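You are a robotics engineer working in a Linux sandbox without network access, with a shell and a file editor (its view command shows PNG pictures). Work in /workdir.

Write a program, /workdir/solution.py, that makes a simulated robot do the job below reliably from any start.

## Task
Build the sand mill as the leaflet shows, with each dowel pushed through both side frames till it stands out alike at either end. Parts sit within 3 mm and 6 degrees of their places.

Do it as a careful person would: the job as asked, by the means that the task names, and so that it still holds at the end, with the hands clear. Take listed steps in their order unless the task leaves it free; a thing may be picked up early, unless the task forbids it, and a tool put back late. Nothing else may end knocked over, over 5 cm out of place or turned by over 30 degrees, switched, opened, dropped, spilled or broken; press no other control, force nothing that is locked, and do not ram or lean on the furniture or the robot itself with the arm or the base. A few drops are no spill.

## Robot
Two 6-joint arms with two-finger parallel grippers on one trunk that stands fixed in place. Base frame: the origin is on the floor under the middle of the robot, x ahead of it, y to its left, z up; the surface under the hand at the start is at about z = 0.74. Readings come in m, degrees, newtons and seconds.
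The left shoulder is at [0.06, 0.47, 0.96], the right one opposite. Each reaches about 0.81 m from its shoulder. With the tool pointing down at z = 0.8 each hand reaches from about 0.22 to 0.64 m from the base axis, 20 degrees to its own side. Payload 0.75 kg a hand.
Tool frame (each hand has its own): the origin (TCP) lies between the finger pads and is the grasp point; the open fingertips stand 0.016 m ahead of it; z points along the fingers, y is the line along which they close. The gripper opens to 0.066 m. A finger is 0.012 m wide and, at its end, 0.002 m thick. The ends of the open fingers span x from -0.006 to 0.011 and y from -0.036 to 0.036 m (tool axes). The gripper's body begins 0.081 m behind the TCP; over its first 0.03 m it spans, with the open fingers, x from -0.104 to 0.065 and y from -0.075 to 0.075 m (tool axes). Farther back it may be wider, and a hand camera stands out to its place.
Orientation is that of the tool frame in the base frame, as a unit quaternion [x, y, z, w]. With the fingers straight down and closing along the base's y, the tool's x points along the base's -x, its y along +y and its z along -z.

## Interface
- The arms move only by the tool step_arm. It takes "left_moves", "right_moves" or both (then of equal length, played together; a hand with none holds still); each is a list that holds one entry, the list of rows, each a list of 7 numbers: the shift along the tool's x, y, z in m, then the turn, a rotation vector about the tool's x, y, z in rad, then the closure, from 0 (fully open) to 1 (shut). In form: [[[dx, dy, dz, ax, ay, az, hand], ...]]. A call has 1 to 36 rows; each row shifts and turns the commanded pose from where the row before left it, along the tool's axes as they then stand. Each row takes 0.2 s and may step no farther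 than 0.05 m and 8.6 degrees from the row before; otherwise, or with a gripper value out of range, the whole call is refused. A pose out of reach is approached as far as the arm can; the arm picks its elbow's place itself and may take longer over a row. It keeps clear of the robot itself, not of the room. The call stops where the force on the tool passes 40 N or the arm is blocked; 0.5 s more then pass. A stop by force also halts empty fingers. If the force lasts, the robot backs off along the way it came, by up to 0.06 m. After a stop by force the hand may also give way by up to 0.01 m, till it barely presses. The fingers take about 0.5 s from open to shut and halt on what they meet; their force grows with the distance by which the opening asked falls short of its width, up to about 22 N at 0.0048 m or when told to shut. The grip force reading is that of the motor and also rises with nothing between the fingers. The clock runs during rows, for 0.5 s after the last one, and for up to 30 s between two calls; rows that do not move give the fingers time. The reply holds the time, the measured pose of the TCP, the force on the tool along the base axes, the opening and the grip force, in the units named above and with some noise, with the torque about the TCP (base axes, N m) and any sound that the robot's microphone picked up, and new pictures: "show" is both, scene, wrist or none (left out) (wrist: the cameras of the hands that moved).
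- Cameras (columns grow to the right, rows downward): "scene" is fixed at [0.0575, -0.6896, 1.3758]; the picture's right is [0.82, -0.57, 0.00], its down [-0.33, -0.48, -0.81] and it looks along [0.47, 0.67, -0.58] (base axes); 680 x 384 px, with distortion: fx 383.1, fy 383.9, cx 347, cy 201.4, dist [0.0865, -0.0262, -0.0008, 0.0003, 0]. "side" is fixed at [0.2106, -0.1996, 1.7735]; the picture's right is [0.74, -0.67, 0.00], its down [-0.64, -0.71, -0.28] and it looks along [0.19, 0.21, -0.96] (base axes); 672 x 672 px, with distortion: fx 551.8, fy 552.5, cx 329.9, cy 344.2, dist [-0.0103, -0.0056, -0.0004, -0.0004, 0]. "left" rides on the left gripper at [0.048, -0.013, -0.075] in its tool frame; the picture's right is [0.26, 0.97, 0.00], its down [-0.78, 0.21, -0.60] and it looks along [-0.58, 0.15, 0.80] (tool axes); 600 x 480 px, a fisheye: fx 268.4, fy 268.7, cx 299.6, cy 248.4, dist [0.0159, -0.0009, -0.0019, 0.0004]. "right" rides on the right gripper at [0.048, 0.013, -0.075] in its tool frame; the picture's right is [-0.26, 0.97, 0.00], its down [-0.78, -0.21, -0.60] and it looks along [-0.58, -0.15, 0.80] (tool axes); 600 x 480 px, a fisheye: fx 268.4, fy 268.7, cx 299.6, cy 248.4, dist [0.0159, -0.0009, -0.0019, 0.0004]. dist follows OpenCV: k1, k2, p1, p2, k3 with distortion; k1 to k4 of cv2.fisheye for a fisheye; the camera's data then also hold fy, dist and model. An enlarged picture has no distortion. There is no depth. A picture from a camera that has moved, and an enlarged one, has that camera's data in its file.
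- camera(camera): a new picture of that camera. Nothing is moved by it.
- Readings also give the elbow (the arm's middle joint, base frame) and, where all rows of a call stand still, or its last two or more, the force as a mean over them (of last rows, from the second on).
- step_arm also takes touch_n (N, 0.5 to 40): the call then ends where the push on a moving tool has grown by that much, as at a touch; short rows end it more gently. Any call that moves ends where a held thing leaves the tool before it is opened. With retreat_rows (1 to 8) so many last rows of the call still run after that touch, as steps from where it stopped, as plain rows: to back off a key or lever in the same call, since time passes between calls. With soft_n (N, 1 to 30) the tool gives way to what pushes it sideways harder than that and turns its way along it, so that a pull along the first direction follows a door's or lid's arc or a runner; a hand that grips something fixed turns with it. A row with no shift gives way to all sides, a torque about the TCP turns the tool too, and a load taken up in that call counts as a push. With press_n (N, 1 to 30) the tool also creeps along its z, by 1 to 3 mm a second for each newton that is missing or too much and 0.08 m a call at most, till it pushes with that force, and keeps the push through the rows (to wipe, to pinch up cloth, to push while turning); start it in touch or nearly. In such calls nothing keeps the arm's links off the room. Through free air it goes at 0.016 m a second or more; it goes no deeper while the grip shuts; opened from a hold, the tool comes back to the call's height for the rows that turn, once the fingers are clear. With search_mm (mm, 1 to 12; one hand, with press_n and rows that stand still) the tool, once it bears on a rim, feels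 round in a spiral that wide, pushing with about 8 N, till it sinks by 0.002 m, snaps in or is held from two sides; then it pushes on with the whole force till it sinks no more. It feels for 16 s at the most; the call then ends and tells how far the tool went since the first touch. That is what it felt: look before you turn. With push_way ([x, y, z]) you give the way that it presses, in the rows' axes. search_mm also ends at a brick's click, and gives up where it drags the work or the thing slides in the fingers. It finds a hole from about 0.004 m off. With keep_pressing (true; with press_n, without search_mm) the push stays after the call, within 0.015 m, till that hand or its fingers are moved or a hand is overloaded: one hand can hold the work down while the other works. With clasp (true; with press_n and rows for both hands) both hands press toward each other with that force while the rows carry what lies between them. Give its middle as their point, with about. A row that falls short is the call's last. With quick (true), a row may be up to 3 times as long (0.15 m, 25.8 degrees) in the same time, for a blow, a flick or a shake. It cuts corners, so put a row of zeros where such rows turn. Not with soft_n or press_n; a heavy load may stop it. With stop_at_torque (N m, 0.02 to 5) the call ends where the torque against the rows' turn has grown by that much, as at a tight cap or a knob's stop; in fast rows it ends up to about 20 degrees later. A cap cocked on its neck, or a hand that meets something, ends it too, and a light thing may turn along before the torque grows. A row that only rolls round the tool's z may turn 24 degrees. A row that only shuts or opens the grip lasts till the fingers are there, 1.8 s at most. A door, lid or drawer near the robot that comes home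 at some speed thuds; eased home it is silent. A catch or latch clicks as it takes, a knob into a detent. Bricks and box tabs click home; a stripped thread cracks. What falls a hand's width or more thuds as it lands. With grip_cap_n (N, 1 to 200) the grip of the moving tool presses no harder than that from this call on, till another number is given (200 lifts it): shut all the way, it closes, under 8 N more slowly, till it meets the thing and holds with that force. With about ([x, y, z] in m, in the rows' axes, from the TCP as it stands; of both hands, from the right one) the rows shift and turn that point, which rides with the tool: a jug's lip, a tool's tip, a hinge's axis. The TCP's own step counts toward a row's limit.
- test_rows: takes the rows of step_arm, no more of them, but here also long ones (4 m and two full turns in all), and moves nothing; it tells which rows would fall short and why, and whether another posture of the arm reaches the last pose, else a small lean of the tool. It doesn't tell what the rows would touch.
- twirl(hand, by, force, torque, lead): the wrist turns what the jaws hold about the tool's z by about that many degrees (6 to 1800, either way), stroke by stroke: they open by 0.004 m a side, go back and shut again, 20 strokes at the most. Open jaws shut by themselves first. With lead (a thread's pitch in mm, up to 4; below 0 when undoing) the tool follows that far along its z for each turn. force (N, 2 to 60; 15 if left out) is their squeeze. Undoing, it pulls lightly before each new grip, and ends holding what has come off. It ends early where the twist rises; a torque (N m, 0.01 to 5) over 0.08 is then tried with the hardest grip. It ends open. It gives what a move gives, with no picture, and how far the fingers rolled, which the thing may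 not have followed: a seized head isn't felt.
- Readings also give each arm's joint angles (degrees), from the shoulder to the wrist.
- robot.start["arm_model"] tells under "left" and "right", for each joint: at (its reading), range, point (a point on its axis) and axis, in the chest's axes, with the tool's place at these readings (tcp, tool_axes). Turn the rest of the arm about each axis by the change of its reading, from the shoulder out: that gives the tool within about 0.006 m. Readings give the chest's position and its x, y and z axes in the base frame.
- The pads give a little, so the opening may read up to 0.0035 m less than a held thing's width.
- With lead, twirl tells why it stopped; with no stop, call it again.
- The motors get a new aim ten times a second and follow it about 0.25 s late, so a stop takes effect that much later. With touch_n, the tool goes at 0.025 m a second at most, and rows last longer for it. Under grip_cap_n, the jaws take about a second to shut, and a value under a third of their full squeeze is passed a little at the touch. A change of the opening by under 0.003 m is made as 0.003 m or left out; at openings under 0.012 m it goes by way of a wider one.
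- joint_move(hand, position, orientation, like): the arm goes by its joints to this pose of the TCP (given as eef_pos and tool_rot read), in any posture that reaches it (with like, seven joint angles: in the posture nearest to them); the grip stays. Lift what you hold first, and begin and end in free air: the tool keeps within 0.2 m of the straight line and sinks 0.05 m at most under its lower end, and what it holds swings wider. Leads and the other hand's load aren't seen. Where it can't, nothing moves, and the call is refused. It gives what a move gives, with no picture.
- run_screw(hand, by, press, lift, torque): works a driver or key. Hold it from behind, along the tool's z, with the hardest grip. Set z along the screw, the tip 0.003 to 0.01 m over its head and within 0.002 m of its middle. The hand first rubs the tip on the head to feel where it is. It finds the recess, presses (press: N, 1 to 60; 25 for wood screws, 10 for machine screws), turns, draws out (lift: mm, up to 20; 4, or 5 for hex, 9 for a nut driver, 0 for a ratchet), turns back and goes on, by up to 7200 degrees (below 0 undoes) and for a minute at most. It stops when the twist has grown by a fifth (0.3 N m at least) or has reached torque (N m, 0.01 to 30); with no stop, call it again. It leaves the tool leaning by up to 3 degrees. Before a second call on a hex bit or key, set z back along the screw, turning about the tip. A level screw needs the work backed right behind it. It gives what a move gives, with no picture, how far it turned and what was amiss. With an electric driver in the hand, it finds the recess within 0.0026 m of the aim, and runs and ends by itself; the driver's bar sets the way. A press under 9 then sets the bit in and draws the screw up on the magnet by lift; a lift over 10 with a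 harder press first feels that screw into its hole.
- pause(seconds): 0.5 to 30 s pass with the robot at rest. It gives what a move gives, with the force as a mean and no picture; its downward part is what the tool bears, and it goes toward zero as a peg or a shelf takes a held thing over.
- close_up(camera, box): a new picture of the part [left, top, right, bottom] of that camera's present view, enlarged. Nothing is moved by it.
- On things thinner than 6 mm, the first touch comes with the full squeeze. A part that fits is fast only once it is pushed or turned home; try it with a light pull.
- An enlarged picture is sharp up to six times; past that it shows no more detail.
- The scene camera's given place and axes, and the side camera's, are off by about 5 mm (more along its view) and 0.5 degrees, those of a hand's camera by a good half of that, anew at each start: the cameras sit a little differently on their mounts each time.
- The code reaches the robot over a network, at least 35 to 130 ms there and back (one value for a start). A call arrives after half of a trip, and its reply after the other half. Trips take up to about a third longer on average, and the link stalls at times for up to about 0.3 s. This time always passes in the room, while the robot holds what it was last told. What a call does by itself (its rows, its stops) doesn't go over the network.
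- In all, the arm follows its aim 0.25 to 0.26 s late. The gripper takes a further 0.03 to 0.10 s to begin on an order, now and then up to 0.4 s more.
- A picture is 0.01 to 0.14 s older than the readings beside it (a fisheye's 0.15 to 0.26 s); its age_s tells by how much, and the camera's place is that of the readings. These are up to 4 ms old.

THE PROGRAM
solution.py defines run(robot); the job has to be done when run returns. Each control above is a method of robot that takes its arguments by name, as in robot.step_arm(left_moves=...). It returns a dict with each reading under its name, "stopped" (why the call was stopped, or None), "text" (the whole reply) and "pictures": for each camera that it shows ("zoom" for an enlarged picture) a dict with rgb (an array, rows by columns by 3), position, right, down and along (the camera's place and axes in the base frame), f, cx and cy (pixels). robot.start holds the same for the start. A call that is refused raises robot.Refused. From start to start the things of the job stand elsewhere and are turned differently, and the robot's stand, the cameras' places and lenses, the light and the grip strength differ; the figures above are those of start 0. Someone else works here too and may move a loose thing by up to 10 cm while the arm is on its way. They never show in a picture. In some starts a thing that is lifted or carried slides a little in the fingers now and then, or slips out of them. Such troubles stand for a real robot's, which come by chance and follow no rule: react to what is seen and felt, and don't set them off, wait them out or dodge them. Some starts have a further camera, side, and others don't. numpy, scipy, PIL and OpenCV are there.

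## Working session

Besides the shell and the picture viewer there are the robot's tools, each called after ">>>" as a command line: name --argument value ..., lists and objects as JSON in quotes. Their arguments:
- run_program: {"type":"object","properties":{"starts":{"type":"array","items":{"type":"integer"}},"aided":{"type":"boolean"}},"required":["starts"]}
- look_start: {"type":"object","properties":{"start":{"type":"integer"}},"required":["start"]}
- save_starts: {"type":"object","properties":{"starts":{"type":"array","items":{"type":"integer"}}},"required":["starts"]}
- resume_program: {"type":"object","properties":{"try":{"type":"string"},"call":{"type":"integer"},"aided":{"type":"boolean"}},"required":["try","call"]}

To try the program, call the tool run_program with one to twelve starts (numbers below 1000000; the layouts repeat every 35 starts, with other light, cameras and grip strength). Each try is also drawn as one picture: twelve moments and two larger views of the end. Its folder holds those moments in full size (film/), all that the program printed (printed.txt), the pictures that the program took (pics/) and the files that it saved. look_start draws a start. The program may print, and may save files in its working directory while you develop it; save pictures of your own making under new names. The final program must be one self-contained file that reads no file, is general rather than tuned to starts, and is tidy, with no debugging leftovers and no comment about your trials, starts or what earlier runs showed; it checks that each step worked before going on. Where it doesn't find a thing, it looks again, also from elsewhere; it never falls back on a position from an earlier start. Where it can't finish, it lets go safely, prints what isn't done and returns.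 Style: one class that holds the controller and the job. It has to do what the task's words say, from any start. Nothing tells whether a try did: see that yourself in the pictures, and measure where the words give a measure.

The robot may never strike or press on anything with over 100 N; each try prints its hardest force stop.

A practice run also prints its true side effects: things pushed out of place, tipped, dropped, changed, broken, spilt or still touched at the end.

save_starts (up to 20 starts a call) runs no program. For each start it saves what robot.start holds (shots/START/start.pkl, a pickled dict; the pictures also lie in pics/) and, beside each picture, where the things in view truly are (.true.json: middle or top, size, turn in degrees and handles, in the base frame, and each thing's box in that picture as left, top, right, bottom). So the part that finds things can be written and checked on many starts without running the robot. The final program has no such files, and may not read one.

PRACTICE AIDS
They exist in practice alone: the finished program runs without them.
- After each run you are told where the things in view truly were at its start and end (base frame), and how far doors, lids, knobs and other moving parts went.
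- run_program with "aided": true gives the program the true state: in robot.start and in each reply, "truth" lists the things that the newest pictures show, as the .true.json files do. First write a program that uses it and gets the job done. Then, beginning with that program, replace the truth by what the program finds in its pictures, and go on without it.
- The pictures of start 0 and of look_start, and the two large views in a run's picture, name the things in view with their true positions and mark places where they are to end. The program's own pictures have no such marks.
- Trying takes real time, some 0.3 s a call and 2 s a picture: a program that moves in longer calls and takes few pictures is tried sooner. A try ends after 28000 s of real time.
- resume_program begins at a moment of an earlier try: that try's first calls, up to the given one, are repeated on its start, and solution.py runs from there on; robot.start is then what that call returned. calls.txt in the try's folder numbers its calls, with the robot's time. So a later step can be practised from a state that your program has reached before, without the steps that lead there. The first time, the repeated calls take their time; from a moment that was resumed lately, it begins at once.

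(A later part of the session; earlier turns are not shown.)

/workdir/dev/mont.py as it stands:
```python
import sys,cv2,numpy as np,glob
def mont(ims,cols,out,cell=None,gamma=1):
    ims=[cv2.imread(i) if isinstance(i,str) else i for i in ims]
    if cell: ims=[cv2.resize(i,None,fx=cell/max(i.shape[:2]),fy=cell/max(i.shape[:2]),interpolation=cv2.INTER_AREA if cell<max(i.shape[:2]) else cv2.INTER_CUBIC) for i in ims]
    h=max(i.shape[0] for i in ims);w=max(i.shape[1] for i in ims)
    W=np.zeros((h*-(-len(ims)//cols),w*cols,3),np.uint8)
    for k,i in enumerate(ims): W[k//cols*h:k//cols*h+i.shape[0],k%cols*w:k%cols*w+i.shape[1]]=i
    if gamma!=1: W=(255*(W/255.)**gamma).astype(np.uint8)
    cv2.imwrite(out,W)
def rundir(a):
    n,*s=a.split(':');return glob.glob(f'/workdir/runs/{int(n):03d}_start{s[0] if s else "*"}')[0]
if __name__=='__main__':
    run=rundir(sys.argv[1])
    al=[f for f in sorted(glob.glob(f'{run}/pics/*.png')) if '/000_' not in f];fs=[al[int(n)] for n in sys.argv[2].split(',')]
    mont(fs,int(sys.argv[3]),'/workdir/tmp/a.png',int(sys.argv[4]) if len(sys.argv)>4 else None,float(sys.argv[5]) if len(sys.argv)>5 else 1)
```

>>> run_program --starts '[1042,1043,1044,1045,1046,1047,1048,1049]'

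```text
start 1042: the program ran to its end; ended at 1344 s after 893 calls; force stops 0; side effects: none; picture: runs/078_start1042/film.png
truly, at the start (base frame, m): mill base middle [0.388, 0.041, 0.749], turned -34.0 degrees; catch tray middle [0.58, 0.092, 0.753], turned 115.0 degrees; side frame middle [0.426, 0.378, 0.836], turned -91.0 degrees; side frame middle [0.372, 0.378, 0.836], turned -91.0 degrees; paddle wheel middle [0.568, -0.051, 0.768], turned -156.0 degrees; paddle wheel middle [0.41, -0.369, 0.768], turned 149.0 degrees; dowel middle [0.279, -0.184, 0.755], turned -83.0 degrees; dowel middle [0.284, -0.228, 0.755], turned -83.0 degrees; dowel middle [0.289, -0.272, 0.755], turned -83.0 degrees; dowel middle [0.294, -0.315, 0.755], turned -83.0 degrees; top deck middle [0.529, -0.24, 0.755], turned -96.0 degrees; sand hopper middle [0.3, 0.417, 0.762], turned 86.0 degrees; sand sieve middle [0.357, 0.227, 0.75], turned 121.0 degrees; frame rack middle [0.399, 0.378, 0.749], turned -91.0 degrees; wheel cradle middle [0.405, -0.22, 0.745], turned -90.0 degrees; dowel rest middle [0.287, -0.249, 0.748], turned -83.0 degrees
truly, at the end (base frame, m): mill base middle [0.307, -0.033, 0.749], turned 0.0 degrees; catch tray middle [0.307, -0.033, 0.759], turned 180.0 degrees; side frame middle [0.307, -0.058, 0.836], turned 0.0 degrees; side frame middle [0.307, -0.008, 0.836], turned 0.0 degrees; paddle wheel middle [0.331, -0.034, 0.811], turned 180.0 degrees; paddle wheel middle [0.282, -0.033, 0.851], turned 0.0 degrees; dowel middle [0.331, -0.033, 0.812], turned 0.0 degrees; dowel middle [0.281, -0.032, 0.852], turned 180.0 degrees; dowel middle [0.381, -0.032, 0.909], turned 180.0 degrees; dowel middle [0.233, -0.031,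 0.909], turned 180.0 degrees; top deck middle [0.307, -0.033, 0.901], turned 0.0 degrees; sand hopper middle [0.293, -0.033, 0.912], turned -105.0 degrees; sand sieve middle [0.292, -0.032, 0.937], turned -169.0 degrees
Setback: the hopper isn't where it was
The sand mill is built.

start 1043: the program ran to its end; ended at 1622 s after 1138 calls; force stops 0; side effects: none; picture: runs/078_start1043/film.png
truly, at the start (base frame, m): mill base middle [0.486, 0.05, 0.749], turned -83.0 degrees; catch tray middle [0.287, -0.001, 0.753], turned -66.0 degrees; side frame middle [0.545, 0.275, 0.836], turned -121.0 degrees; side frame middle [0.498, 0.303, 0.836], turned -121.0 degrees; paddle wheel middle [0.384, -0.142, 0.768], turned -3.0 degrees; paddle wheel middle [0.29, -0.114, 0.768], turned -25.0 degrees; dowel middle [0.278, -0.195, 0.755], turned -89.0 degrees; dowel middle [0.279, -0.239, 0.755], turned -89.0 degrees; dowel middle [0.279, -0.283, 0.755], turned -89.0 degrees; dowel middle [0.28, -0.327, 0.755], turned -89.0 degrees; top deck middle [0.52, -0.245, 0.755], turned -98.0 degrees; sand hopper middle [0.378, 0.292, 0.762], turned 73.0 degrees; sand sieve middle [0.273, 0.387, 0.75], turned 41.0 degrees; frame rack middle [0.522, 0.289, 0.749], turned -121.0 degrees; dowel rest middle [0.279, -0.26, 0.748], turned -89.0 degrees; wheel cradle middle [0.405, -0.27, 0.745], turned -90.0 degrees
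truly, at the end (base frame, m): mill base middle [0.402, 0.104, 0.749], turned 150.0 degrees; catch tray middle [0.403, 0.104, 0.759], turned -30.0 degrees; side frame middle [0.39, 0.082, 0.836], turned -30.0 degrees; side frame middle [0.414, 0.125, 0.836], turned -30.0 degrees; paddle wheel middle [0.424, 0.093, 0.811], turned -29.0 degrees; paddle wheel middle [0.381, 0.118, 0.851], turned 150.0 degrees; dowel middle [0.423, 0.091, 0.812], turned -29.0 degrees; dowel middle [0.38, 0.116, 0.852], turned -29.0 degrees; dowel middle [0.467, 0.067, 0.909], turned -29.0 degrees; dowel middle [0.338, 0.141, 0.909], turned -29.0 degrees; top deck middle [0.402, 0.103, 0.901], turned -30.0 degrees; sand hopper middle [0.39, 0.11, 0.912], turned 154.0 degrees; sand sieve middle [0.39, 0.11, 0.937], turned 56.0 degrees
Setback: the arm stopped in row 6 (right hand): the held thing left the tool; the commanded pose is now the measured one
The sand mill is built.

start 1044: the program ran to its end; ended at 1509 s after 1032 calls; force stops 0; side effects: none; picture: runs/078_start1044/film.png
truly, at the start (base frame, m): mill base middle [0.545, 0.152, 0.749], turned 42.0 degrees; catch tray middle [0.35, 0.253, 0.753], turned 15.0 degrees; side frame middle [0.622, 0.388, 0.836], turned -112.0 degrees; side frame middle [0.572, 0.408, 0.836], turned -112.0 degrees; paddle wheel middle [0.586, -0.009, 0.769], turned 16.0 degrees; paddle wheel middle [0.47, -0.291, 0.768], turned -116.0 degrees; dowel middle [0.344, -0.039, 0.755], turned -94.0 degrees; dowel middle [0.341, -0.083, 0.755], turned -94.0 degrees; dowel middle [0.339, -0.127, 0.755], turned -94.0 degrees; dowel middle [0.336, -0.17, 0.755], turned -94.0 degrees; top deck middle [0.612, -0.182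, 0.755], turned -100.0 degrees; sand hopper middle [0.323, 0.368, 0.762], turned -177.0 degrees; sand sieve middle [0.429, 0.359, 0.75], turned -78.0 degrees; frame rack middle [0.597, 0.398, 0.749], turned -112.0 degrees; dowel rest middle [0.34, -0.104, 0.748], turned -94.0 degrees; wheel cradle middle [0.451, -0.11, 0.745], turned -92.0 degrees
truly, at the end (base frame, m): mill base middle [0.375, 0.109, 0.749], turned 1.0 degrees; catch tray middle [0.374, 0.11, 0.759], turned 1.0 degrees; side frame middle [0.375, 0.084, 0.836], turned -179.0 degrees; side frame middle [0.374, 0.134, 0.836], turned -179.0 degrees; paddle wheel middle [0.351, 0.111, 0.811], turned -179.0 degrees; paddle wheel middle [0.401, 0.111, 0.851], turned -179.0 degrees; dowel middle [0.351, 0.11, 0.812], turned -179.0 degrees; dowel middle [0.401, 0.111, 0.852], turned -179.0 degrees; dowel middle [0.301, 0.107, 0.909], turned -179.0 degrees; dowel middle [0.449, 0.11, 0.909], turned -179.0 degrees; top deck middle [0.374, 0.109, 0.901], turned -179.0 degrees; sand hopper middle [0.388, 0.109, 0.912], turned 4.0 degrees; sand sieve middle [0.389, 0.109, 0.937], turned -177.0 degrees
The sand mill is built.

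start 1045: the program ran to its end; ended at 1723 s after 1148 calls; force stops 0; side effects: none; picture: runs/078_start1045/film.png
truly, at the start (base frame, m): mill base middle [0.483, 0.105, 0.749], turned 87.0 degrees; catch tray middle [0.335, 0.516, 0.753], turned 98.0 degrees; side frame middle [0.616, 0.377, 0.836], turned -106.0 degrees; side frame middle [0.564, 0.393, 0.836], turned -106.0 degrees; paddle wheel middle [0.591, -0.237, 0.768], turned -1.0 degrees; paddle wheel middle [0.529, -0.064, 0.768], turned -75.0 degrees; dowel middle [0.35, -0.155, 0.755], turned -97.0 degrees; dowel middle [0.345, -0.199, 0.755], turned -97.0 degrees; dowel middle [0.339, -0.242, 0.755], turned -97.0 degrees; dowel middle [0.333, -0.286, 0.755], turned -97.0 degrees; top deck middle [0.688, -0.145, 0.755], turned -82.0 degrees; sand hopper middle [0.403, 0.296, 0.762], turned 148.0 degrees; sand sieve middle [0.448, 0.561, 0.75], turned 140.0 degrees; dowel rest middle [0.342, -0.22, 0.748], turned -97.0 degrees; wheel cradle middle [0.455, -0.17, 0.745], turned -90.0 degrees; frame rack middle [0.59, 0.385, 0.749], turned -106.0 degrees
truly, at the end (base frame, m): mill base middle [0.365, 0.09, 0.749], turned 0.0 degrees; catch tray middle [0.365, 0.089, 0.759], turned -180.0 degrees; side frame middle [0.365, 0.065, 0.836], turned 1.0 degrees; side frame middle [0.365, 0.115, 0.836], turned 1.0 degrees; paddle wheel middle [0.389, 0.091, 0.811], turned 1.0 degrees; paddle wheel middle [0.339, 0.091, 0.851], turned 0.0 degrees; dowel middle [0.389, 0.09, 0.812], turned -179.0 degrees; dowel middle [0.339, 0.088, 0.852], turned -180.0 degrees; dowel middle [0.439, 0.09, 0.909], turned -180.0 degrees; dowel middle [0.291, 0.089, 0.909], turned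 0.0 degrees; top deck middle [0.364, 0.09, 0.901], turned 0.0 degrees; sand hopper middle [0.35, 0.09, 0.912], turned 58.0 degrees; sand sieve middle [0.351, 0.09, 0.937], turned -40.0 degrees
Setback: the red isn't where it was
Setback: the deck has slipped
Setback: the deck isn't where it was
Setback: the deck isn't where it was
The sand mill is built.

start 1046: the program ran to its end; ended at 545 s after 276 calls; force stops 0; side effects: none; picture: runs/078_start1046/film.png
truly, at the start (base frame, m): mill base middle [0.491, 0.161, 0.749], turned -143.0 degrees; catch tray middle [0.263, 0.095, 0.753], turned -74.0 degrees; side frame middle [0.59, 0.427, 0.836], turned -105.0 degrees; side frame middle [0.537, 0.44, 0.836], turned -105.0 degrees; paddle wheel middle [0.602, -0.017, 0.768], turned 177.0 degrees; paddle wheel middle [0.488, -0.265, 0.768], turned 5.0 degrees; dowel middle [0.309, -0.115, 0.755], turned -89.0 degrees; dowel middle [0.31, -0.159, 0.755], turned -89.0 degrees; dowel middle [0.311, -0.203, 0.755], turned -89.0 degrees; dowel middle [0.312, -0.247, 0.755], turned -89.0 degrees; top deck middle [0.499, -0.067, 0.755], turned -93.0 degrees; sand hopper middle [0.274, 0.427, 0.762], turned -31.0 degrees; sand sieve middle [0.327, 0.304, 0.75], turned -16.0 degrees; wheel cradle middle [0.405, -0.12, 0.745], turned -90.0 degrees; dowel rest middle [0.31, -0.18, 0.748], turned -89.0 degrees; deck rest middle [0.499, -0.067, 0.746], turned -93.0 degrees
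truly, at the end (base frame, m): mill base middle [0.429, 0.143, 0.749], turned -180.0 degrees; catch tray middle [0.429, 0.143, 0.759], turned -180.0 degrees; side frame middle [0.596, 0.424, 0.836], turned -104.0 degrees; side frame middle [0.493, 0.41, 0.789], turned -141.0 degrees; paddle wheel middle [0.602, -0.017, 0.768], turned 177.0 degrees; paddle wheel middle [0.488, -0.265, 0.768], turned 5.0 degrees; dowel middle [0.309, -0.115, 0.755], turned -89.0 degrees; dowel middle [0.31, -0.159, 0.755], turned -89.0 degrees; dowel middle [0.311, -0.203, 0.755], turned -89.0 degrees; dowel middle [0.312, -0.247, 0.755], turned -89.0 degrees; top deck middle [0.499, -0.067, 0.755], turned -93.0 degrees; sand hopper middle [0.274, 0.427, 0.762], turned -31.0 degrees; sand sieve middle [0.327, 0.304, 0.75], turned -16.0 degrees
Setback: the arm stopped in row 11 (left hand): the held thing left the tool; the commanded pose is now the measured one
Setback: the arm stopped in row 9 (left hand): the held thing left the tool; the commanded pose is now the measured one
Giving up: the frame 1 can't be found
Not done: fitting the frame 1, frame 2, deck, dowel 1, dowel 2, dowel 3, dowel 4, yellow, red, hopper, sieve

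start 1047: the program ran to its end; ended at 1482 s after 1018 calls; force stops 0; side effects: none; picture: runs/078_start1047/film.png
truly, at the start (base frame, m): mill base middle [0.409, -0.062, 0.749], turned -18.0 degrees; catch tray middle [0.36, 0.305, 0.753], turned -71.0 degrees; side frame middle [0.507, 0.254, 0.836], turned -95.0 degrees; side frame middle [0.454, 0.258, 0.836], turned -95.0 degrees; paddle wheel middle [0.296, 0.106, 0.768], turned 1.0 degrees; paddle wheel middle [0.35, -0.426, 0.768], turned -95.0 degrees; dowel middle [0.274, -0.222, 0.755], turned -87.0 degrees; dowel middle [0.276, -0.266, 0.755], turned -87.0 degrees; dowel middle [0.278, -0.31, 0.755], turned -87.0 degrees; dowel middle [0.28, -0.354, 0.755], turned -87.0 degrees; top deck middle [0.506, -0.259, 0.755], turned -85.0 degrees; sand hopper middle [0.26, 0.218, 0.762], turned -140.0 degrees; sand sieve middle [0.704, 0.286, 0.75], turned 80.0 degrees; wheel cradle middle [0.405, -0.27, 0.745], turned -90.0 degrees; dowel rest middle [0.277, -0.288, 0.748], turned -87.0 degrees; deck rest middle [0.506, -0.259, 0.746], turned -85.0 degrees
truly, at the end (base frame, m): mill base middle [0.41, -0.065, 0.749], turned -19.0 degrees; catch tray middle [0.41, -0.065, 0.759], turned -19.0 degrees; side frame middle [0.401, -0.088, 0.836], turned -19.0 degrees; side frame middle [0.418, -0.041, 0.836], turned -19.0 degrees; paddle wheel middle [0.432, -0.073, 0.811], turned 161.0 degrees; paddle wheel middle [0.385, -0.056, 0.851], turned -19.0 degrees; dowel middle [0.432, -0.073, 0.812], turned -19.0 degrees; dowel middle [0.385, -0.056, 0.852], turned 161.0 degrees; dowel middle [0.479, -0.089, 0.909], turned -19.0 degrees; dowel middle [0.34, -0.041, 0.909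], turned 161.0 degrees; top deck middle [0.41, -0.065, 0.901], turned -19.0 degrees; sand hopper middle [0.396, -0.06, 0.912], turned 91.0 degrees; sand sieve middle [0.396, -0.06, 0.937], turned 40.0 degrees
Setback: the arm stopped in row 27 (left hand): the held thing left the tool; the commanded pose is now the measured one
The sand mill is built.

start 1048: the program ran to its end; ended at 2097 s after 1440 calls; force stops 0; side effects: none; picture: runs/078_start1048/film.png
truly, at the start (base frame, m): mill base middle [0.541, 0.109, 0.749], turned 3.0 degrees; catch tray middle [0.342, 0.062, 0.753], turned -35.0 degrees; side frame middle [0.624, 0.32, 0.836], turned -89.0 degrees; side frame middle [0.57, 0.319, 0.836], turned -89.0 degrees; paddle wheel middle [0.44, -0.257, 0.772], turned 174.0 degrees; paddle wheel middle [0.539, -0.061, 0.768], turned -73.0 degrees; dowel middle [0.323, -0.141, 0.755], turned -82.0 degrees; dowel middle [0.329, -0.185, 0.755], turned -82.0 degrees; dowel middle [0.335, -0.228, 0.755], turned -82.0 degrees; dowel middle [0.341, -0.272, 0.755], turned -82.0 degrees; top deck middle [0.564, -0.223, 0.755], turned -93.0 degrees; sand hopper middle [0.424, 0.415, 0.762], turned 119.0 degrees; sand sieve middle [0.421, -0.046, 0.75], turned 107.0 degrees; dowel rest middle [0.332, -0.206, 0.748], turned -82.0 degrees; wheel cradle middle [0.459, -0.258, 0.745], turned -97.0 degrees; deck rest middle [0.564, -0.223, 0.746], turned -93.0 degrees
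truly, at the end (base frame, m): mill base middle [0.409, 0.182, 0.749], turned 133.0 degrees; catch tray middle [0.409, 0.182, 0.759], turned 134.0 degrees; side frame middle [0.391, 0.165, 0.836], turned -47.0 degrees; side frame middle [0.427, 0.199, 0.836], turned -47.0 degrees; paddle wheel middle [0.425, 0.164, 0.811], turned 133.0 degrees; paddle wheel middle [0.39, 0.2, 0.851], turned -47.0 degrees; dowel middle [0.425, 0.164, 0.812], turned 133.0 degrees; dowel middle [0.391, 0.2, 0.852], turned 133.0 degrees; dowel middle [0.46, 0.128, 0.909], turned -47.0 degrees; dowel middle [0.358, 0.236, 0.909], turned 133.0 degrees; top deck middle [0.409, 0.182, 0.901], turned -47.0 degrees; sand hopper middle [0.399, 0.192, 0.912], turned 22.0 degrees; sand sieve middle [0.398, 0.192, 0.937], turned -10.0 degrees
The sand mill is built.

start 1049: the program ran to its end; ended at 1561 s after 1098 calls; force stops 0; side effects: none; picture: runs/078_start1049/film.png
truly, at the start (base frame, m): mill base middle [0.419, 0.143, 0.749], turned -85.0 degrees; catch tray middle [0.273, 0.196, 0.753], turned 106.0 degrees; side frame middle [0.569, 0.386, 0.836], turned -104.0 degrees; side frame middle [0.517, 0.4, 0.836], turned -104.0 degrees; paddle wheel middle [0.256, -0.245, 0.768], turned -54.0 degrees; paddle wheel middle [0.424, -0.008, 0.768], turned 178.0 degrees; dowel middle [0.302, -0.011, 0.755], turned -94.0 degrees; dowel middle [0.299, -0.055, 0.755], turned -94.0 degrees; dowel middle [0.297, -0.099, 0.755], turned -94.0 degrees; dowel middle [0.294, -0.143, 0.755], turned -94.0 degrees; top deck middle [0.544, -0.064, 0.755], turned -86.0 degrees; sand hopper middle [0.324, 0.315, 0.762], turned -74.0 degrees; sand sieve middle [0.346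, 0.522, 0.75], turned 172.0 degrees; dowel rest middle [0.298, -0.076, 0.748], turned -94.0 degrees; wheel cradle middle [0.405, -0.17, 0.745], turned -90.0 degrees; deck rest middle [0.544, -0.064, 0.746], turned -86.0 degrees
truly, at the end (base frame, m): mill base middle [0.309, 0.136, 0.749], turned 1.0 degrees; catch tray middle [0.309, 0.136, 0.759], turned -179.0 degrees; side frame middle [0.31, 0.111, 0.836], turned 1.0 degrees; side frame middle [0.309, 0.161, 0.836], turned 1.0 degrees; paddle wheel middle [0.333, 0.137, 0.811], turned -179.0 degrees; paddle wheel middle [0.283, 0.137, 0.851], turned -179.0 degrees; dowel middle [0.333, 0.136, 0.812], turned -179.0 degrees; dowel middle [0.283, 0.135, 0.852], turned -179.0 degrees; dowel middle [0.383, 0.137, 0.909], turned -179.0 degrees; dowel middle [0.235, 0.135, 0.909], turned -179.0 degrees; top deck middle [0.31, 0.135, 0.901], turned 1.0 degrees; sand hopper middle [0.296, 0.136, 0.912], turned 22.0 degrees; sand sieve middle [0.295, 0.136, 0.937], turned 154.0 degrees
Setback: the yellow didn't stay where it was put
The sand mill is built.
```

```bash
cd /workdir; md5sum solution.py tmp/final_v3.py; ls runs/078_start1046/pics | grep png | tr '\n' ' '; echo; tail -150 runs/078_start1046/calls.txt | awk '{printf "%s:%s:%s ", $1,$2,$4}'; cat dev/ends.py; ls tmp/ends; head -c 600 tmp/ends/$(ls tmp/ends | tail -1)
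```

```text
45eec9b0a95113ff9580dfa5b5f32827  solution.py
45eec9b0a95113ff9580dfa5b5f32827  tmp/final_v3.py
000_left.png 000_right.png 000_scene.png 000_side.png 006_left.png 009_left.png 011_left.png 014_left.png 018_right.png 020_right.png 023_right.png 025_right.png 030_left.png 031_zoom.png 034_left.png 040_left.png 046_left.png 052_left.png 053_zoom.png 058_left.png 062_right.png 066_left.png 070_left.png 075_left.png 077_left.png 083_left.png 088_left.png 089_zoom.png 092_left.png 098_left.png 106_left.png 109_left.png 114_left.png 117_right.png 118_left.png 119_right.png 123_left.png 124_zoom.png 127_left.png 132_left.png 136_left.png 140_right.png 141_zoom.png 144_right.png 150_right.png 156_right.png 159_left.png 160_zoom.png 164_left.png 170_left.png 177_left.png 180_right.png 181_zoom.png 183_right.png 184_left.png 186_right.png 187_left.png 198_left.png 199_right.png 202_right.png 203_left.png 217_left.png 218_right.png 221_right.png 222_zoom.png 223_left.png 224_right.png 225_left.png 226_right.png 231_left.png 234_left.png 238_left.png 248_left.png 250_left.png 253_left.png 255_left.png 262_left.png 265_left.png 267_left.png 269_left.png 273_right.png 275_right.png 277_right.png 279_right.png 281_left.png 283_left.png 286_left.png 288_left.png 290_right.png 292_right.png 294_right.png 296_right.png 299_left.png 301_left.png 303_left.png 305_left.png 307_right.png 309_right.png 311_right.png 313_right.png 
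127:259.7:step_arm 128:261.7:step_arm 129:261.8:camera 130:262.8:step_arm 131:267.0:step_arm 132:267.1:camera 133:267.2:close_up 134:268.3:step_arm 135:270.1:step_arm 136:270.2:camera 137:272.0:step_arm 138:273.2:step_arm 139:274.6:step_arm 140:275.8:step_arm 141:278.4:step_arm 142:278.4:camera 143:284.8:step_arm 144:291.0:step_arm 145:295.4:step_arm 146:301.2:step_arm 147:301.3:camera 148:302.4:step_arm 149:308.4:step_arm 150:308.5:camera 151:308.6:close_up 152:310.3:step_arm 153:310.4:camera 154:310.5:camera 155:311.8:step_arm 156:311.9:camera 157:312.1:camera 158:313.3:step_arm 159:314.5:step_arm 160:315.7:step_arm 161:316.9:step_arm 162:318.1:step_arm 163:319.3:step_arm 164:320.4:step_arm 165:322.0:step_arm 166:323.6:step_arm 167:323.7:camera 168:323.9:camera 169:325.5:step_arm 170:326.7:step_arm 171:326.8:camera 172:326.9:camera 173:328.6:step_arm 174:329.8:step_arm 175:330.9:step_arm 176:332.1:step_arm 177:333.3:step_arm 178:334.5:step_arm 179:336.2:step_arm 180:337.4:step_arm 181:338.5:step_arm 182:340.1:step_arm 183:342.1:step_arm 184:343.1:step_arm 185:343.2:camera 186:343.3:camera 187:344.6:step_arm 188:346.5:step_arm 189:346.6:camera 190:346.8:close_up 191:346.9:camera 192:347.1:camera 193:347.2:camera 194:347.4:camera 195:349.2:step_arm 196:355.4:step_arm 197:359.6:step_arm 198:359.7:camera 199:360.7:step_arm 200:362.5:step_arm 201:362.6:camera 202:364.2:step_arm 203:365.6:step_arm 204:368.0:step_arm 205:368.1:camera 206:370.1:step_arm 207:372.8:step_arm 208:374.4:pause 209:375.2:joint_move 210:376.5:step_arm 211:377.5:step_arm 212:382.8:step_arm 213:387.9:step_arm 214:388.0:camera 215:393.2:step_arm 216:393.3:camera 217:398.8:step_arm 218:398.9:camera 219:402.6:step_arm 220:402.6:camera 221:411.7:joint_move 222:417.1:step_arm 223:422.5:step_arm 224:424.9:step_arm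 225:430.9:step_arm 226:430.9:camera 227:432.1:step_arm 228:434.6:step_arm 229:434.6:camera 230:437.8:step_arm 231:438.0:camera 232:440.4:step_arm 233:440.5:camera 234:442.9:step_arm 235:447.3:step_arm 236:447.4:camera 237:449.8:step_arm 238:449.9:camera 239:453.1:step_arm 240:453.1:camera 241:455.6:step_arm 242:455.6:camera 243:465.6:step_arm 244:465.7:camera 245:468.9:step_arm 246:469.0:camera 247:472.2:step_arm 248:472.3:camera 249:475.5:step_arm 250:475.6:camera 251:479.2:step_arm 252:479.3:camera 253:483.5:step_arm 254:483.6:camera 255:488.2:step_arm 256:488.3:camera 257:491.5:step_arm 258:491.6:camera 259:504.7:step_arm 260:504.8:camera 261:509.2:step_arm 262:509.3:camera 263:512.5:step_arm 264:512.6:camera 265:517.4:step_arm 266:517.5:camera 267:520.7:step_arm 268:520.8:camera 269:524.0:step_arm 270:524.1:camera 271:527.3:step_arm 272:527.4:camera 273:530.6:step_arm 274:530.7:camera 275:542.5:step_arm 276:545.3:step_arm """ends.py FILE: true end poses (pasted from the reply) in the base's axes, as offsets from their places"""
import sys,re,numpy as np
for line in open(sys.argv[1]):
    if not line.strip(): continue
    tag=line.split(':')[0]
    P=[(n.strip(),np.array(eval(c))*1e3,float(t)) for n,c,t in re.findall(r'([a-z ]+) middle (\[[^\]]*\]), turned (-?[\d.]+)',line)]
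    o=next(p for p in P if p[0]=='mill base')[1];yaw=next(p for p in P if p[0]=='mill base')[2]
    fr=[p[2] for p in P if p[0]=='side frame']
    if np.cos(np.radians(fr[0]-yaw))<0: yaw+=180
    c,s=np.cos(np.radians(yaw)),np.sin(np.radians(yaw));R=np.array([[c,s,0],[-s,c,0],[0,0,1]])
    places={'catch tray':[(0,0,10.5)],'side frame':[(0,25,87),(0,-25,87)],'paddle wheel':[(24,0,63),(-26,0,103)],'dowel':[(24,0,63),(-26,0,103),(74,0,160.8),(-74,0,160.8)],'top deck':[(0,0,152)],'sand hopper':[(-14,0,163)],'sand sieve':[(-14,0,188)]}
    out=[];n=0
    for name,p,t in P:
        if name in places:
            d=R@(p-o)-np.array(places[name]);d=d[np.linalg.norm(d,axis=1).argmin()];n+=1
            out.append(f"{name.split()[-1][:5]} {np.linalg.norm(d):.1f}({d[1]:+.1f})")
    print(tag,n,'same' if len(fr)==2 and np.cos(np.radians(fr[0]-fr[1]))>.99 else 'FRAMES?',*out)
071.txt
072.txt
1008: mill base middle [0.386, 0.118, 0.749], turned 150.0 degrees; catch tray middle [0.385, 0.118, 0.759], turned 150.0 degrees; side frame middle [0.373, 0.097, 0.836], turned -30.0 degrees; side frame middle [0.399, 0.14, 0.836], turned -30.0 degrees; paddle wheel middle [0.408, 0.108, 0.811], turned -30.0 degrees; paddle wheel middle [0.365, 0.133, 0.851], turned 150.0 degrees; dowel middle [0.407, 0.106, 0.812], turned 150.0 degrees; dowel middle [0.363, 0.131, 0.852], turned 150.0 degrees; dowel middle [0.45, 0.081, 0.909], turned 150.0 degrees; dowel middle [0.323, 0.156, 0.909], turne
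```

View /workdir/runs/078_start1046/film.png

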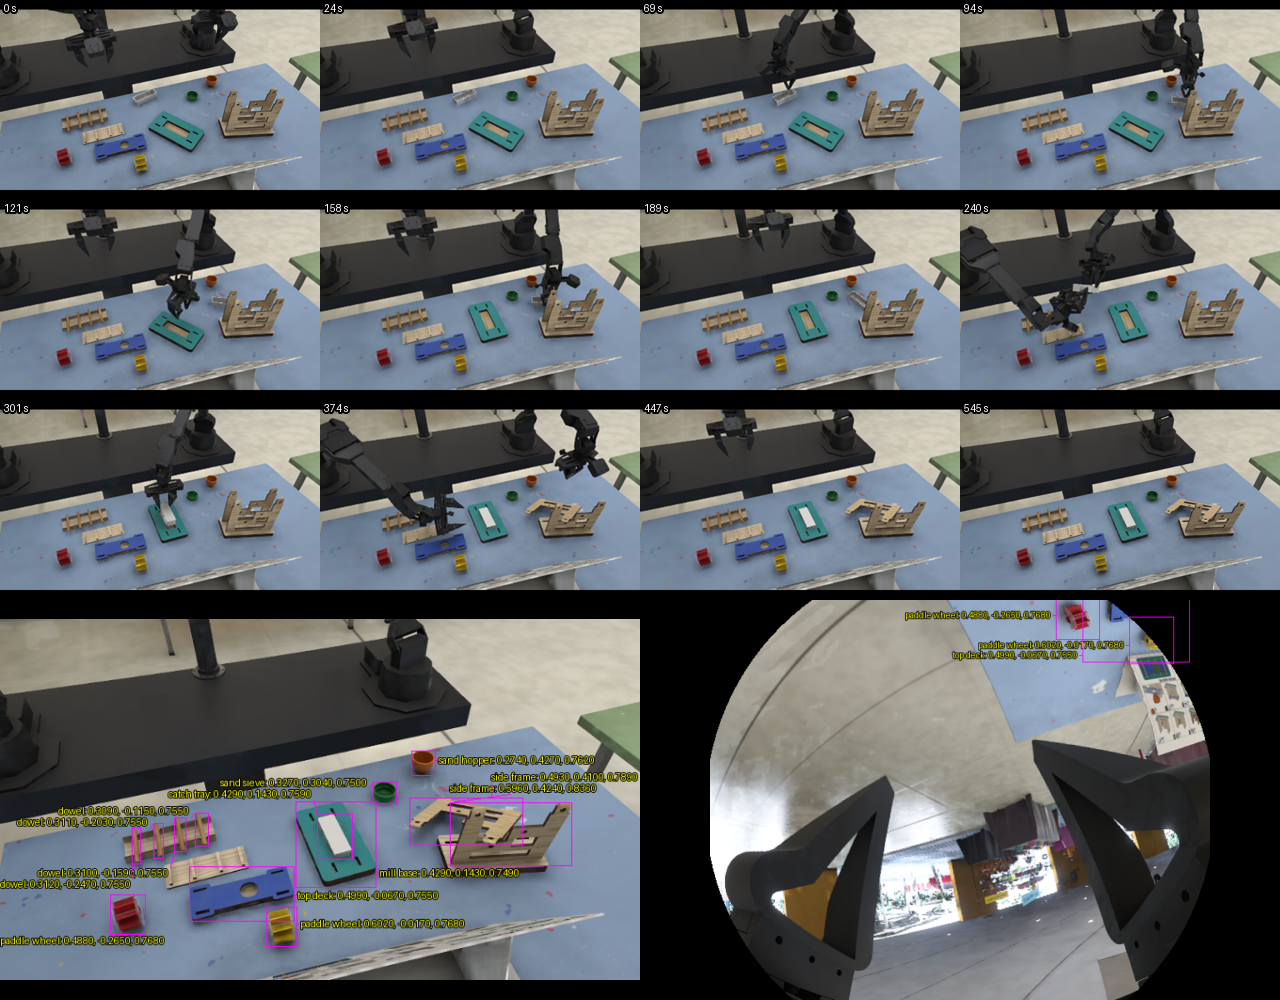

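>>> save_starts --starts '[1046]'

```text
shots/1046: start.pkl, pics/000_scene.true.json, pics/000_right.true.json, pics/000_left.true.json, pics/000_side.true.json
```

```bash
cd /workdir; cat > tmp/ends/078.txt <<'E'
1042: mill base middle [0.307, -0.033, 0.749], turned 0.0 degrees; catch tray middle [0.307, -0.033, 0.759], turned 180.0 degrees; side frame middle [0.307, -0.058, 0.836], turned 0.0 degrees; side frame middle [0.307, -0.008, 0.836], turned 0.0 degrees; paddle wheel middle [0.331, -0.034, 0.811], turned 180.0 degrees; paddle wheel middle [0.282, -0.033, 0.851], turned 0.0 degrees; dowel middle [0.331, -0.033, 0.812], turned 0.0 degrees; dowel middle [0.281, -0.032, 0.852], turned 180.0 degrees; dowel middle [0.381, -0.032, 0.909], turned 180.0 degrees; dowel middle [0.233, -0.031, 0.909], turned 180.0 degrees; top deck middle [0.307, -0.033, 0.901], turned 0.0 degrees; sand hopper middle [0.293, -0.033, 0.912], turned -105.0 degrees; sand sieve middle [0.292, -0.032, 0.937], turned -169.0 degrees
1043: mill base middle [0.402, 0.104, 0.749], turned 150.0 degrees; catch tray middle [0.403, 0.104, 0.759], turned -30.0 degrees; side frame middle [0.39, 0.082, 0.836], turned -30.0 degrees; side frame middle [0.414, 0.125, 0.836], turned -30.0 degrees; paddle wheel middle [0.424, 0.093, 0.811], turned -29.0 degrees; paddle wheel middle [0.381, 0.118, 0.851], turned 150.0 degrees; dowel middle [0.423, 0.091, 0.812], turned -29.0 degrees; dowel middle [0.38, 0.116, 0.852], turned -29.0 degrees; dowel middle [0.467, 0.067, 0.909], turned -29.0 degrees; dowel middle [0.338, 0.141, 0.909], turned -29.0 degrees; top deck middle [0.402, 0.103, 0.901], turned -30.0 degrees; sand hopper middle [0.39, 0.11, 0.912], turned 154.0 degrees; sand sieve middle [0.39, 0.11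, 0.937], turned 56.0 degrees
1044: mill base middle [0.375, 0.109, 0.749], turned 1.0 degrees; catch tray middle [0.374, 0.11, 0.759], turned 1.0 degrees; side frame middle [0.375, 0.084, 0.836], turned -179.0 degrees; side frame middle [0.374, 0.134, 0.836], turned -179.0 degrees; paddle wheel middle [0.351, 0.111, 0.811], turned -179.0 degrees; paddle wheel middle [0.401, 0.111, 0.851], turned -179.0 degrees; dowel middle [0.351, 0.11, 0.812], turned -179.0 degrees; dowel middle [0.401, 0.111, 0.852], turned -179.0 degrees; dowel middle [0.301, 0.107, 0.909], turned -179.0 degrees; dowel middle [0.449, 0.11, 0.909], turned -179.0 degrees; top deck middle [0.374, 0.109, 0.901], turned -179.0 degrees; sand hopper middle [0.388, 0.109, 0.912], turned 4.0 degrees; sand sieve middle [0.389, 0.109, 0.937], turned -177.0 degrees
1045: mill base middle [0.365, 0.09, 0.749], turned 0.0 degrees; catch tray middle [0.365, 0.089, 0.759], turned -180.0 degrees; side frame middle [0.365, 0.065, 0.836], turned 1.0 degrees; side frame middle [0.365, 0.115, 0.836], turned 1.0 degrees; paddle wheel middle [0.389, 0.091, 0.811], turned 1.0 degrees; paddle wheel middle [0.339, 0.091, 0.851], turned 0.0 degrees; dowel middle [0.389, 0.09, 0.812], turned -179.0 degrees; dowel middle [0.339, 0.088, 0.852], turned -180.0 degrees; dowel middle [0.439, 0.09, 0.909], turned -180.0 degrees; dowel middle [0.291, 0.089, 0.909], turned 0.0 degrees; top deck middle [0.364, 0.09, 0.901], turned 0.0 degrees; sand hopper middle [0.35, 0.09, 0.912], turned 58.0 degrees; sand sieve middle [0.351, 0.09, 0.937], turned -40.0 degrees
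1047: mill base middle [0.41, -0.065, 0.749], turned -19.0 degrees; catch tray middle [0.41, -0.065, 0.759], turned -19.0 degrees; side frame middle [0.401, -0.088, 0.836], turned -19.0 degrees; side frame middle [0.418, -0.041, 0.836], turned -19.0 degrees; paddle wheel middle [0.432, -0.073, 0.811], turned 161.0 degrees; paddle wheel middle [0.385, -0.056, 0.851], turned -19.0 degrees; dowel middle [0.432, -0.073, 0.812], turned -19.0 degrees; dowel middle [0.385, -0.056, 0.852], turned 161.0 degrees; dowel middle [0.479, -0.089, 0.909], turned -19.0 degrees; dowel middle [0.34, -0.041, 0.909], turned 161.0 degrees; top deck middle [0.41, -0.065, 0.901], turned -19.0 degrees; sand hopper middle [0.396, -0.06, 0.912], turned 91.0 degrees; sand sieve middle [0.396, -0.06, 0.937], turned 40.0 degrees
1048: mill base middle [0.409, 0.182, 0.749], turned 133.0 degrees; catch tray middle [0.409, 0.182, 0.759], turned 134.0 degrees; side frame middle [0.391, 0.165, 0.836], turned -47.0 degrees; side frame middle [0.427, 0.199, 0.836], turned -47.0 degrees; paddle wheel middle [0.425, 0.164, 0.811], turned 133.0 degrees; paddle wheel middle [0.39, 0.2, 0.851], turned -47.0 degrees; dowel middle [0.425, 0.164, 0.812], turned 133.0 degrees; dowel middle [0.391, 0.2, 0.852], turned 133.0 degrees; dowel middle [0.46, 0.128, 0.909], turned -47.0 degrees; dowel middle [0.358, 0.236, 0.909], turned 133.0 degrees; top deck middle [0.409, 0.182, 0.901], turned -47.0 degrees; sand hopper middle [0.399, 0.192, 0.912], turned 22.0 degrees; sand sieve middle [0.398, 0.192, 0.937], turned -10.0 degrees
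1049: mill base middle [0.309, 0.136, 0.749], turned 1.0 degrees; catch tray middle [0.309, 0.136, 0.759], turned -179.0 degrees; side frame middle [0.31, 0.111, 0.836], turned 1.0 degrees; side frame middle [0.309, 0.161, 0.836], turned 1.0 degrees; paddle wheel middle [0.333, 0.137, 0.811], turned -179.0 degrees; paddle wheel middle [0.283, 0.137, 0.851], turned -179.0 degrees; dowel middle [0.333, 0.136, 0.812], turned -179.0 degrees; dowel middle [0.283, 0.135, 0.852], turned -179.0 degrees; dowel middle [0.383, 0.137, 0.909], turned -179.0 degrees; dowel middle [0.235, 0.135, 0.909], turned -179.0 degrees; top deck middle [0.31, 0.135, 0.901], turned 1.0 degrees; sand hopper middle [0.296, 0.136, 0.912], turned 22.0 degrees; sand sieve middle [0.295, 0.136, 0.937], turned 154.0 degrees
E
python3 dev/ends.py tmp/ends/078.txt
python3 - <<'E'
import sys; sys.path.insert(0,'dev')
from mont import mont
r='runs/078_start1046/pics/'
mont([r+n+'.png' for n in '238_left 248_left 250_left 253_left 255_left 262_left 265_left 267_left 269_left 281_left 283_left 288_left'.split()],4,'tmp/a.png',480)
E
cat src/k_run.py
```

```text
1042 12 same tray 0.5(+0.0) frame 0.0(+0.0) frame 0.0(+0.0) wheel 1.4(-1.0) wheel 1.4(+0.0) dowel 0.0(+0.0) dowel 1.0(+1.0) dowel 1.3(+1.0) dowel 2.2(+2.0) deck 0.0(+0.0) hoppe 0.0(+0.0) sieve 1.4(+1.0)
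1043 12 same tray 1.1(+0.5) frame 0.6(-0.1) frame 0.8(-0.8) wheel 1.9(+1.5) wheel 2.1(+1.6) dowel 1.0(-0.8) dowel 1.1(-0.6) dowel 1.2(+0.5) dowel 0.8(+0.0) deck 1.0(-0.9) hoppe 1.0(-0.8) sieve 1.0(-0.8)
1044 12 same tray 1.5(-1.0) frame 0.4(-0.0) frame 0.6(-0.0) wheel 2.6(-2.4) wheel 1.8(-1.5) dowel 1.4(-1.4) dowel 1.5(-1.5) dowel 1.1(+0.7) dowel 0.9(+0.3) deck 1.0(-0.0) hoppe 1.0(+0.2) sieve 0.2(+0.2)
1045 12 same tray 1.1(-1.0) frame 0.0(+0.0) frame 0.0(+0.0) wheel 1.4(+1.0) wheel 1.4(+1.0) dowel 0.0(+0.0) dowel 2.0(-2.0) dowel 0.8(+0.0) dowel 1.3(-1.0) deck 1.0(+0.0) hoppe 1.0(+0.0) sieve 0.0(+0.0)
1047 12 same tray 0.5(+0.0) frame 1.1(+0.3) frame 0.4(+0.3) wheel 1.2(-0.4) wheel 1.2(+0.4) dowel 0.7(-0.4) dowel 0.7(+0.4) dowel 1.3(-0.2) dowel 0.8(-0.1) deck 0.0(+0.0) hoppe 0.9(+0.2) sieve 0.9(+0.2)
1048 12 same tray 0.5(+0.0) frame 0.3(+0.2) frame 0.3(-0.2) wheel 1.2(-0.6) wheel 1.9(-1.6) dowel 0.6(-0.6) dowel 1.0(-0.9) dowel 1.0(+0.5) dowel 1.0(-0.5) deck 0.0(+0.0) hoppe 0.5(-0.5) sieve 1.5(-1.2)
1049 12 same tray 0.5(+0.0) frame 0.6(-0.0) frame 0.4(-0.0) wheel 1.2(+0.6) wheel 1.8(+1.5) dowel 0.4(-0.4) dowel 0.5(-0.5) dowel 0.9(-0.3) dowel 0.9(+0.3) deck 1.4(-1.0) hoppe 1.0(+0.2) sieve 0.2(+0.2)

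    def assemble(self):
        """Does the steps of the leaflet that are still to do."""
        if self.missing(*HOLDS):
            self.survey()
        if not (self.fitted or self.dowels and np.allclose(self.site, self.place("base"), atol=0.03)):
            self.empty_hands(but="base")
            self.place_base()
            back = inv(self.place("base"))
            self.frames = sorted(NAMES["frame"], key=lambda name: self.place(name)[0, 3])
            self.dowels = sorted(NAMES["dowel"], key=lambda name: norm((back @ self.place(name))[:3, 3]))
            self.first_side = np.sign((back @ self.place(self.frames[0]))[1, 3])

        def on(part, x=0, y=0, z=0):
            return lambda: self.place(part) @ shift(x, y, z)

        steps = [(self.seat, "tray", on("base", z=-12), 12, ["base"], "base"),
                 (self.seat, self.frames[0], on("base", y=25 * self.first_side), 11, ["base"], "base"),
                 (self.seat, self.frames[1], on("base", y=-25 * self.first_side), 11, ["base"], "base"),
                 (self.axle, self.dowels[0], "low axle", "yellow"),
                 (self.axle, self.dowels[1], "high axle", "red"),
                 (self.seat, "deck", lambda: self.across_frames(0, 140), 27, self.frames, "base"),
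                 (self.pin, self.dowels[2], "low pin"),
                 (self.pin, self.dowels[3], "high pin"),
                 (self.seat, "hopper", on("deck", -14, 0, -6), 12, ["deck"], "deck"),
                 (self.seat, "sieve", on("hopper", z=37), 7, ["deck", "hopper"], "hopper")]
        for step, name, *details in steps:
            if name not in self.fitted:
                step(name, *details)
        self.check_seat("hopper", "sieve")

    # ------------------------------------------------------------ setbacks

    def withdraw(self, hand):
        """Takes a hand out of a narrow place, the way that it came."""
        name = self.held(hand)
        if name in self.fitted and name in self.dowels and self.depth(name, 1) < 2:
            wheel = dict(zip(self.dowels, WHEELS)).get(name)
            if wheel not in self.fitted or self.parent[wheel] in HANDS and self.depth(name, 0) < 22:
                self.pull_out(hand)
        if name in self.fitted:
            return self.let_go(hand, "base", 30 if name in self.dowels else 110)
        if name is None:
            if self.closure[hand] == 1:
                self.set_opening(hand, self.opening[hand] + SLACK, 3)
            way = -self.place(hand)[:3, 2]
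        elif name in self.dowels and self.gaps(hand, self.q[hand], boxes_of([(SITE, self.place("base"))])) < -0.04:
            way = -self.place(name)[:3, 1]
        else:
            way = Z
        tools = pose(np.arange(0, 0.121, 0.01)[:, None] * way) @ self.place(hand)
        q = self.joints(hand, tools)
        reach = np.isfinite(q).all(1).cumprod().sum()
        gaps = self.gaps(hand, q[:reach], self.obstacles(hand)).clip(max=0.015)
        if gaps.argmax():
            self.line(hand, tools[gaps.argmax()], 0.15, False)

    def empty_hands(self, but=None):
        """Sets down what the hands hold: properly if that can be done, else just as it is."""
        for hand in HANDS:
            name = self.held(hand)
            try:
                if name not in (None, but):
                    self.put_aside(name, self.holder if name in WHEELS else None)
            except Setback:
                if self.dropped(hand) or self.parent[name] not in HANDS:
                    raise
                self.lay_down(self.parent[name])
                self.find(name)

    def dropped(self, hand):
        """Whether the part that a hand should hold is gone."""
        return bool(self.held(hand)) and self.opening[hand] < min(self.gripped[hand] / 3, 2)

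    def recover(self, suspects, again):
        """After a setback: frees the hands, and finds out where everything is."""
        self.adrift, self.firm = {*HANDS}, {}
        self.take(self.robot.pause(seconds=1.0))
        self.lost.update(name for name in suspects if name in self.kind and self.parent[name] not in HANDS)
        for hand in filter(self.dropped, HANDS):
            name = self.held(hand)
            self.attach(name, "base" if name in self.fitted else None)
            self.loosen(name, self.jolt(name))
            if name not in self.fitted:
                self.local[name][2, 3] = TABLE_TOP
                self.lost.add(name)
        for hand in sorted(HANDS, key=lambda hand: self.held(hand) not in self.dowels):
            self.withdraw(hand)
        for hand in HANDS:
            name = self.held(hand)
            if name in suspects:
                self.loosen(name, self.jolt(name))
                if not self.held(OTHER[hand]) and self.watch(OTHER[hand], self.place(name)[:3, 3], [name]):
                    self.look(OTHER[hand], name)
                again |= self.look(hand, name)[0] is False
        if self.fitted:
            self.jostled(2, 2)
        off, dowel = self.worst_dowel()
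        if off > 23:
            self.loosen(dowel, spread(3, 6))
            self.thread(dowel)
        self.find_lost()
        if again or off > 3 or abs(self.worst_lean()) > 2:
            self.empty_hands()
        if not self.missing(*HOLDS) and not any(map(self.held, HANDS)):
            self.review()
            self.settle()

    def find_lost(self):
        while self.lost:
            name = min(self.lost)
            self.find(name)
            self.lost.discard(name)

    def build(self):
        """Builds the mill, and takes the work up again after setbacks. True if it is done."""
        setbacks = []
        while sum(done == len(self.fitted) for done, _ in setbacks) < 8 and len(setbacks) < 25:
            try:
                if setbacks:
                    self.recover(setbacks[-1][1][1:], setbacks.count(setbacks[-1]) > 1)
                self.assemble()
                return True
            except Failure as error:
                print("Giving up:", error)
                break
            except Exception as error:
                setbacks.append((len(self.fitted), error.args if isinstance(error, Setback) else (repr(error),)))
                print("Setback:", setbacks[-1][1][0])
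                say('SETBACK',error.args,[f.name for f in traceback.extract_tb(error.__traceback__)][1:],'' if isinstance(error,Setback) else 'BUG '+traceback.format_exc())
        return False

    def finish(self):
        """Sets down what the hands still hold, and takes them out of the way. What fails is tried once more."""
        self.firm = {}
        for step in (*(partial(self.withdraw, hand) for hand in HANDS), self.empty_hands,
                     *(partial(self.step_aside, hand) for hand in HANDS)):
            for _ in range(2):
                try:
                    step()
                    break
                except Exception as error:
                    print("While clearing away:", error)

    def run(self):
        done = self.build()
        self.finish()
        if done:
            print("The sand mill is built.")
        else:
            parts = [name for kind in HOLDS for name in NAMES.get(kind, [kind]) if name not in ("base", *self.fitted)]
            print("Not done:", "fitting the " + ", ".join(parts) if parts else "the last check of the mill")


def run(robot):
    SandMill(robot).run()
```

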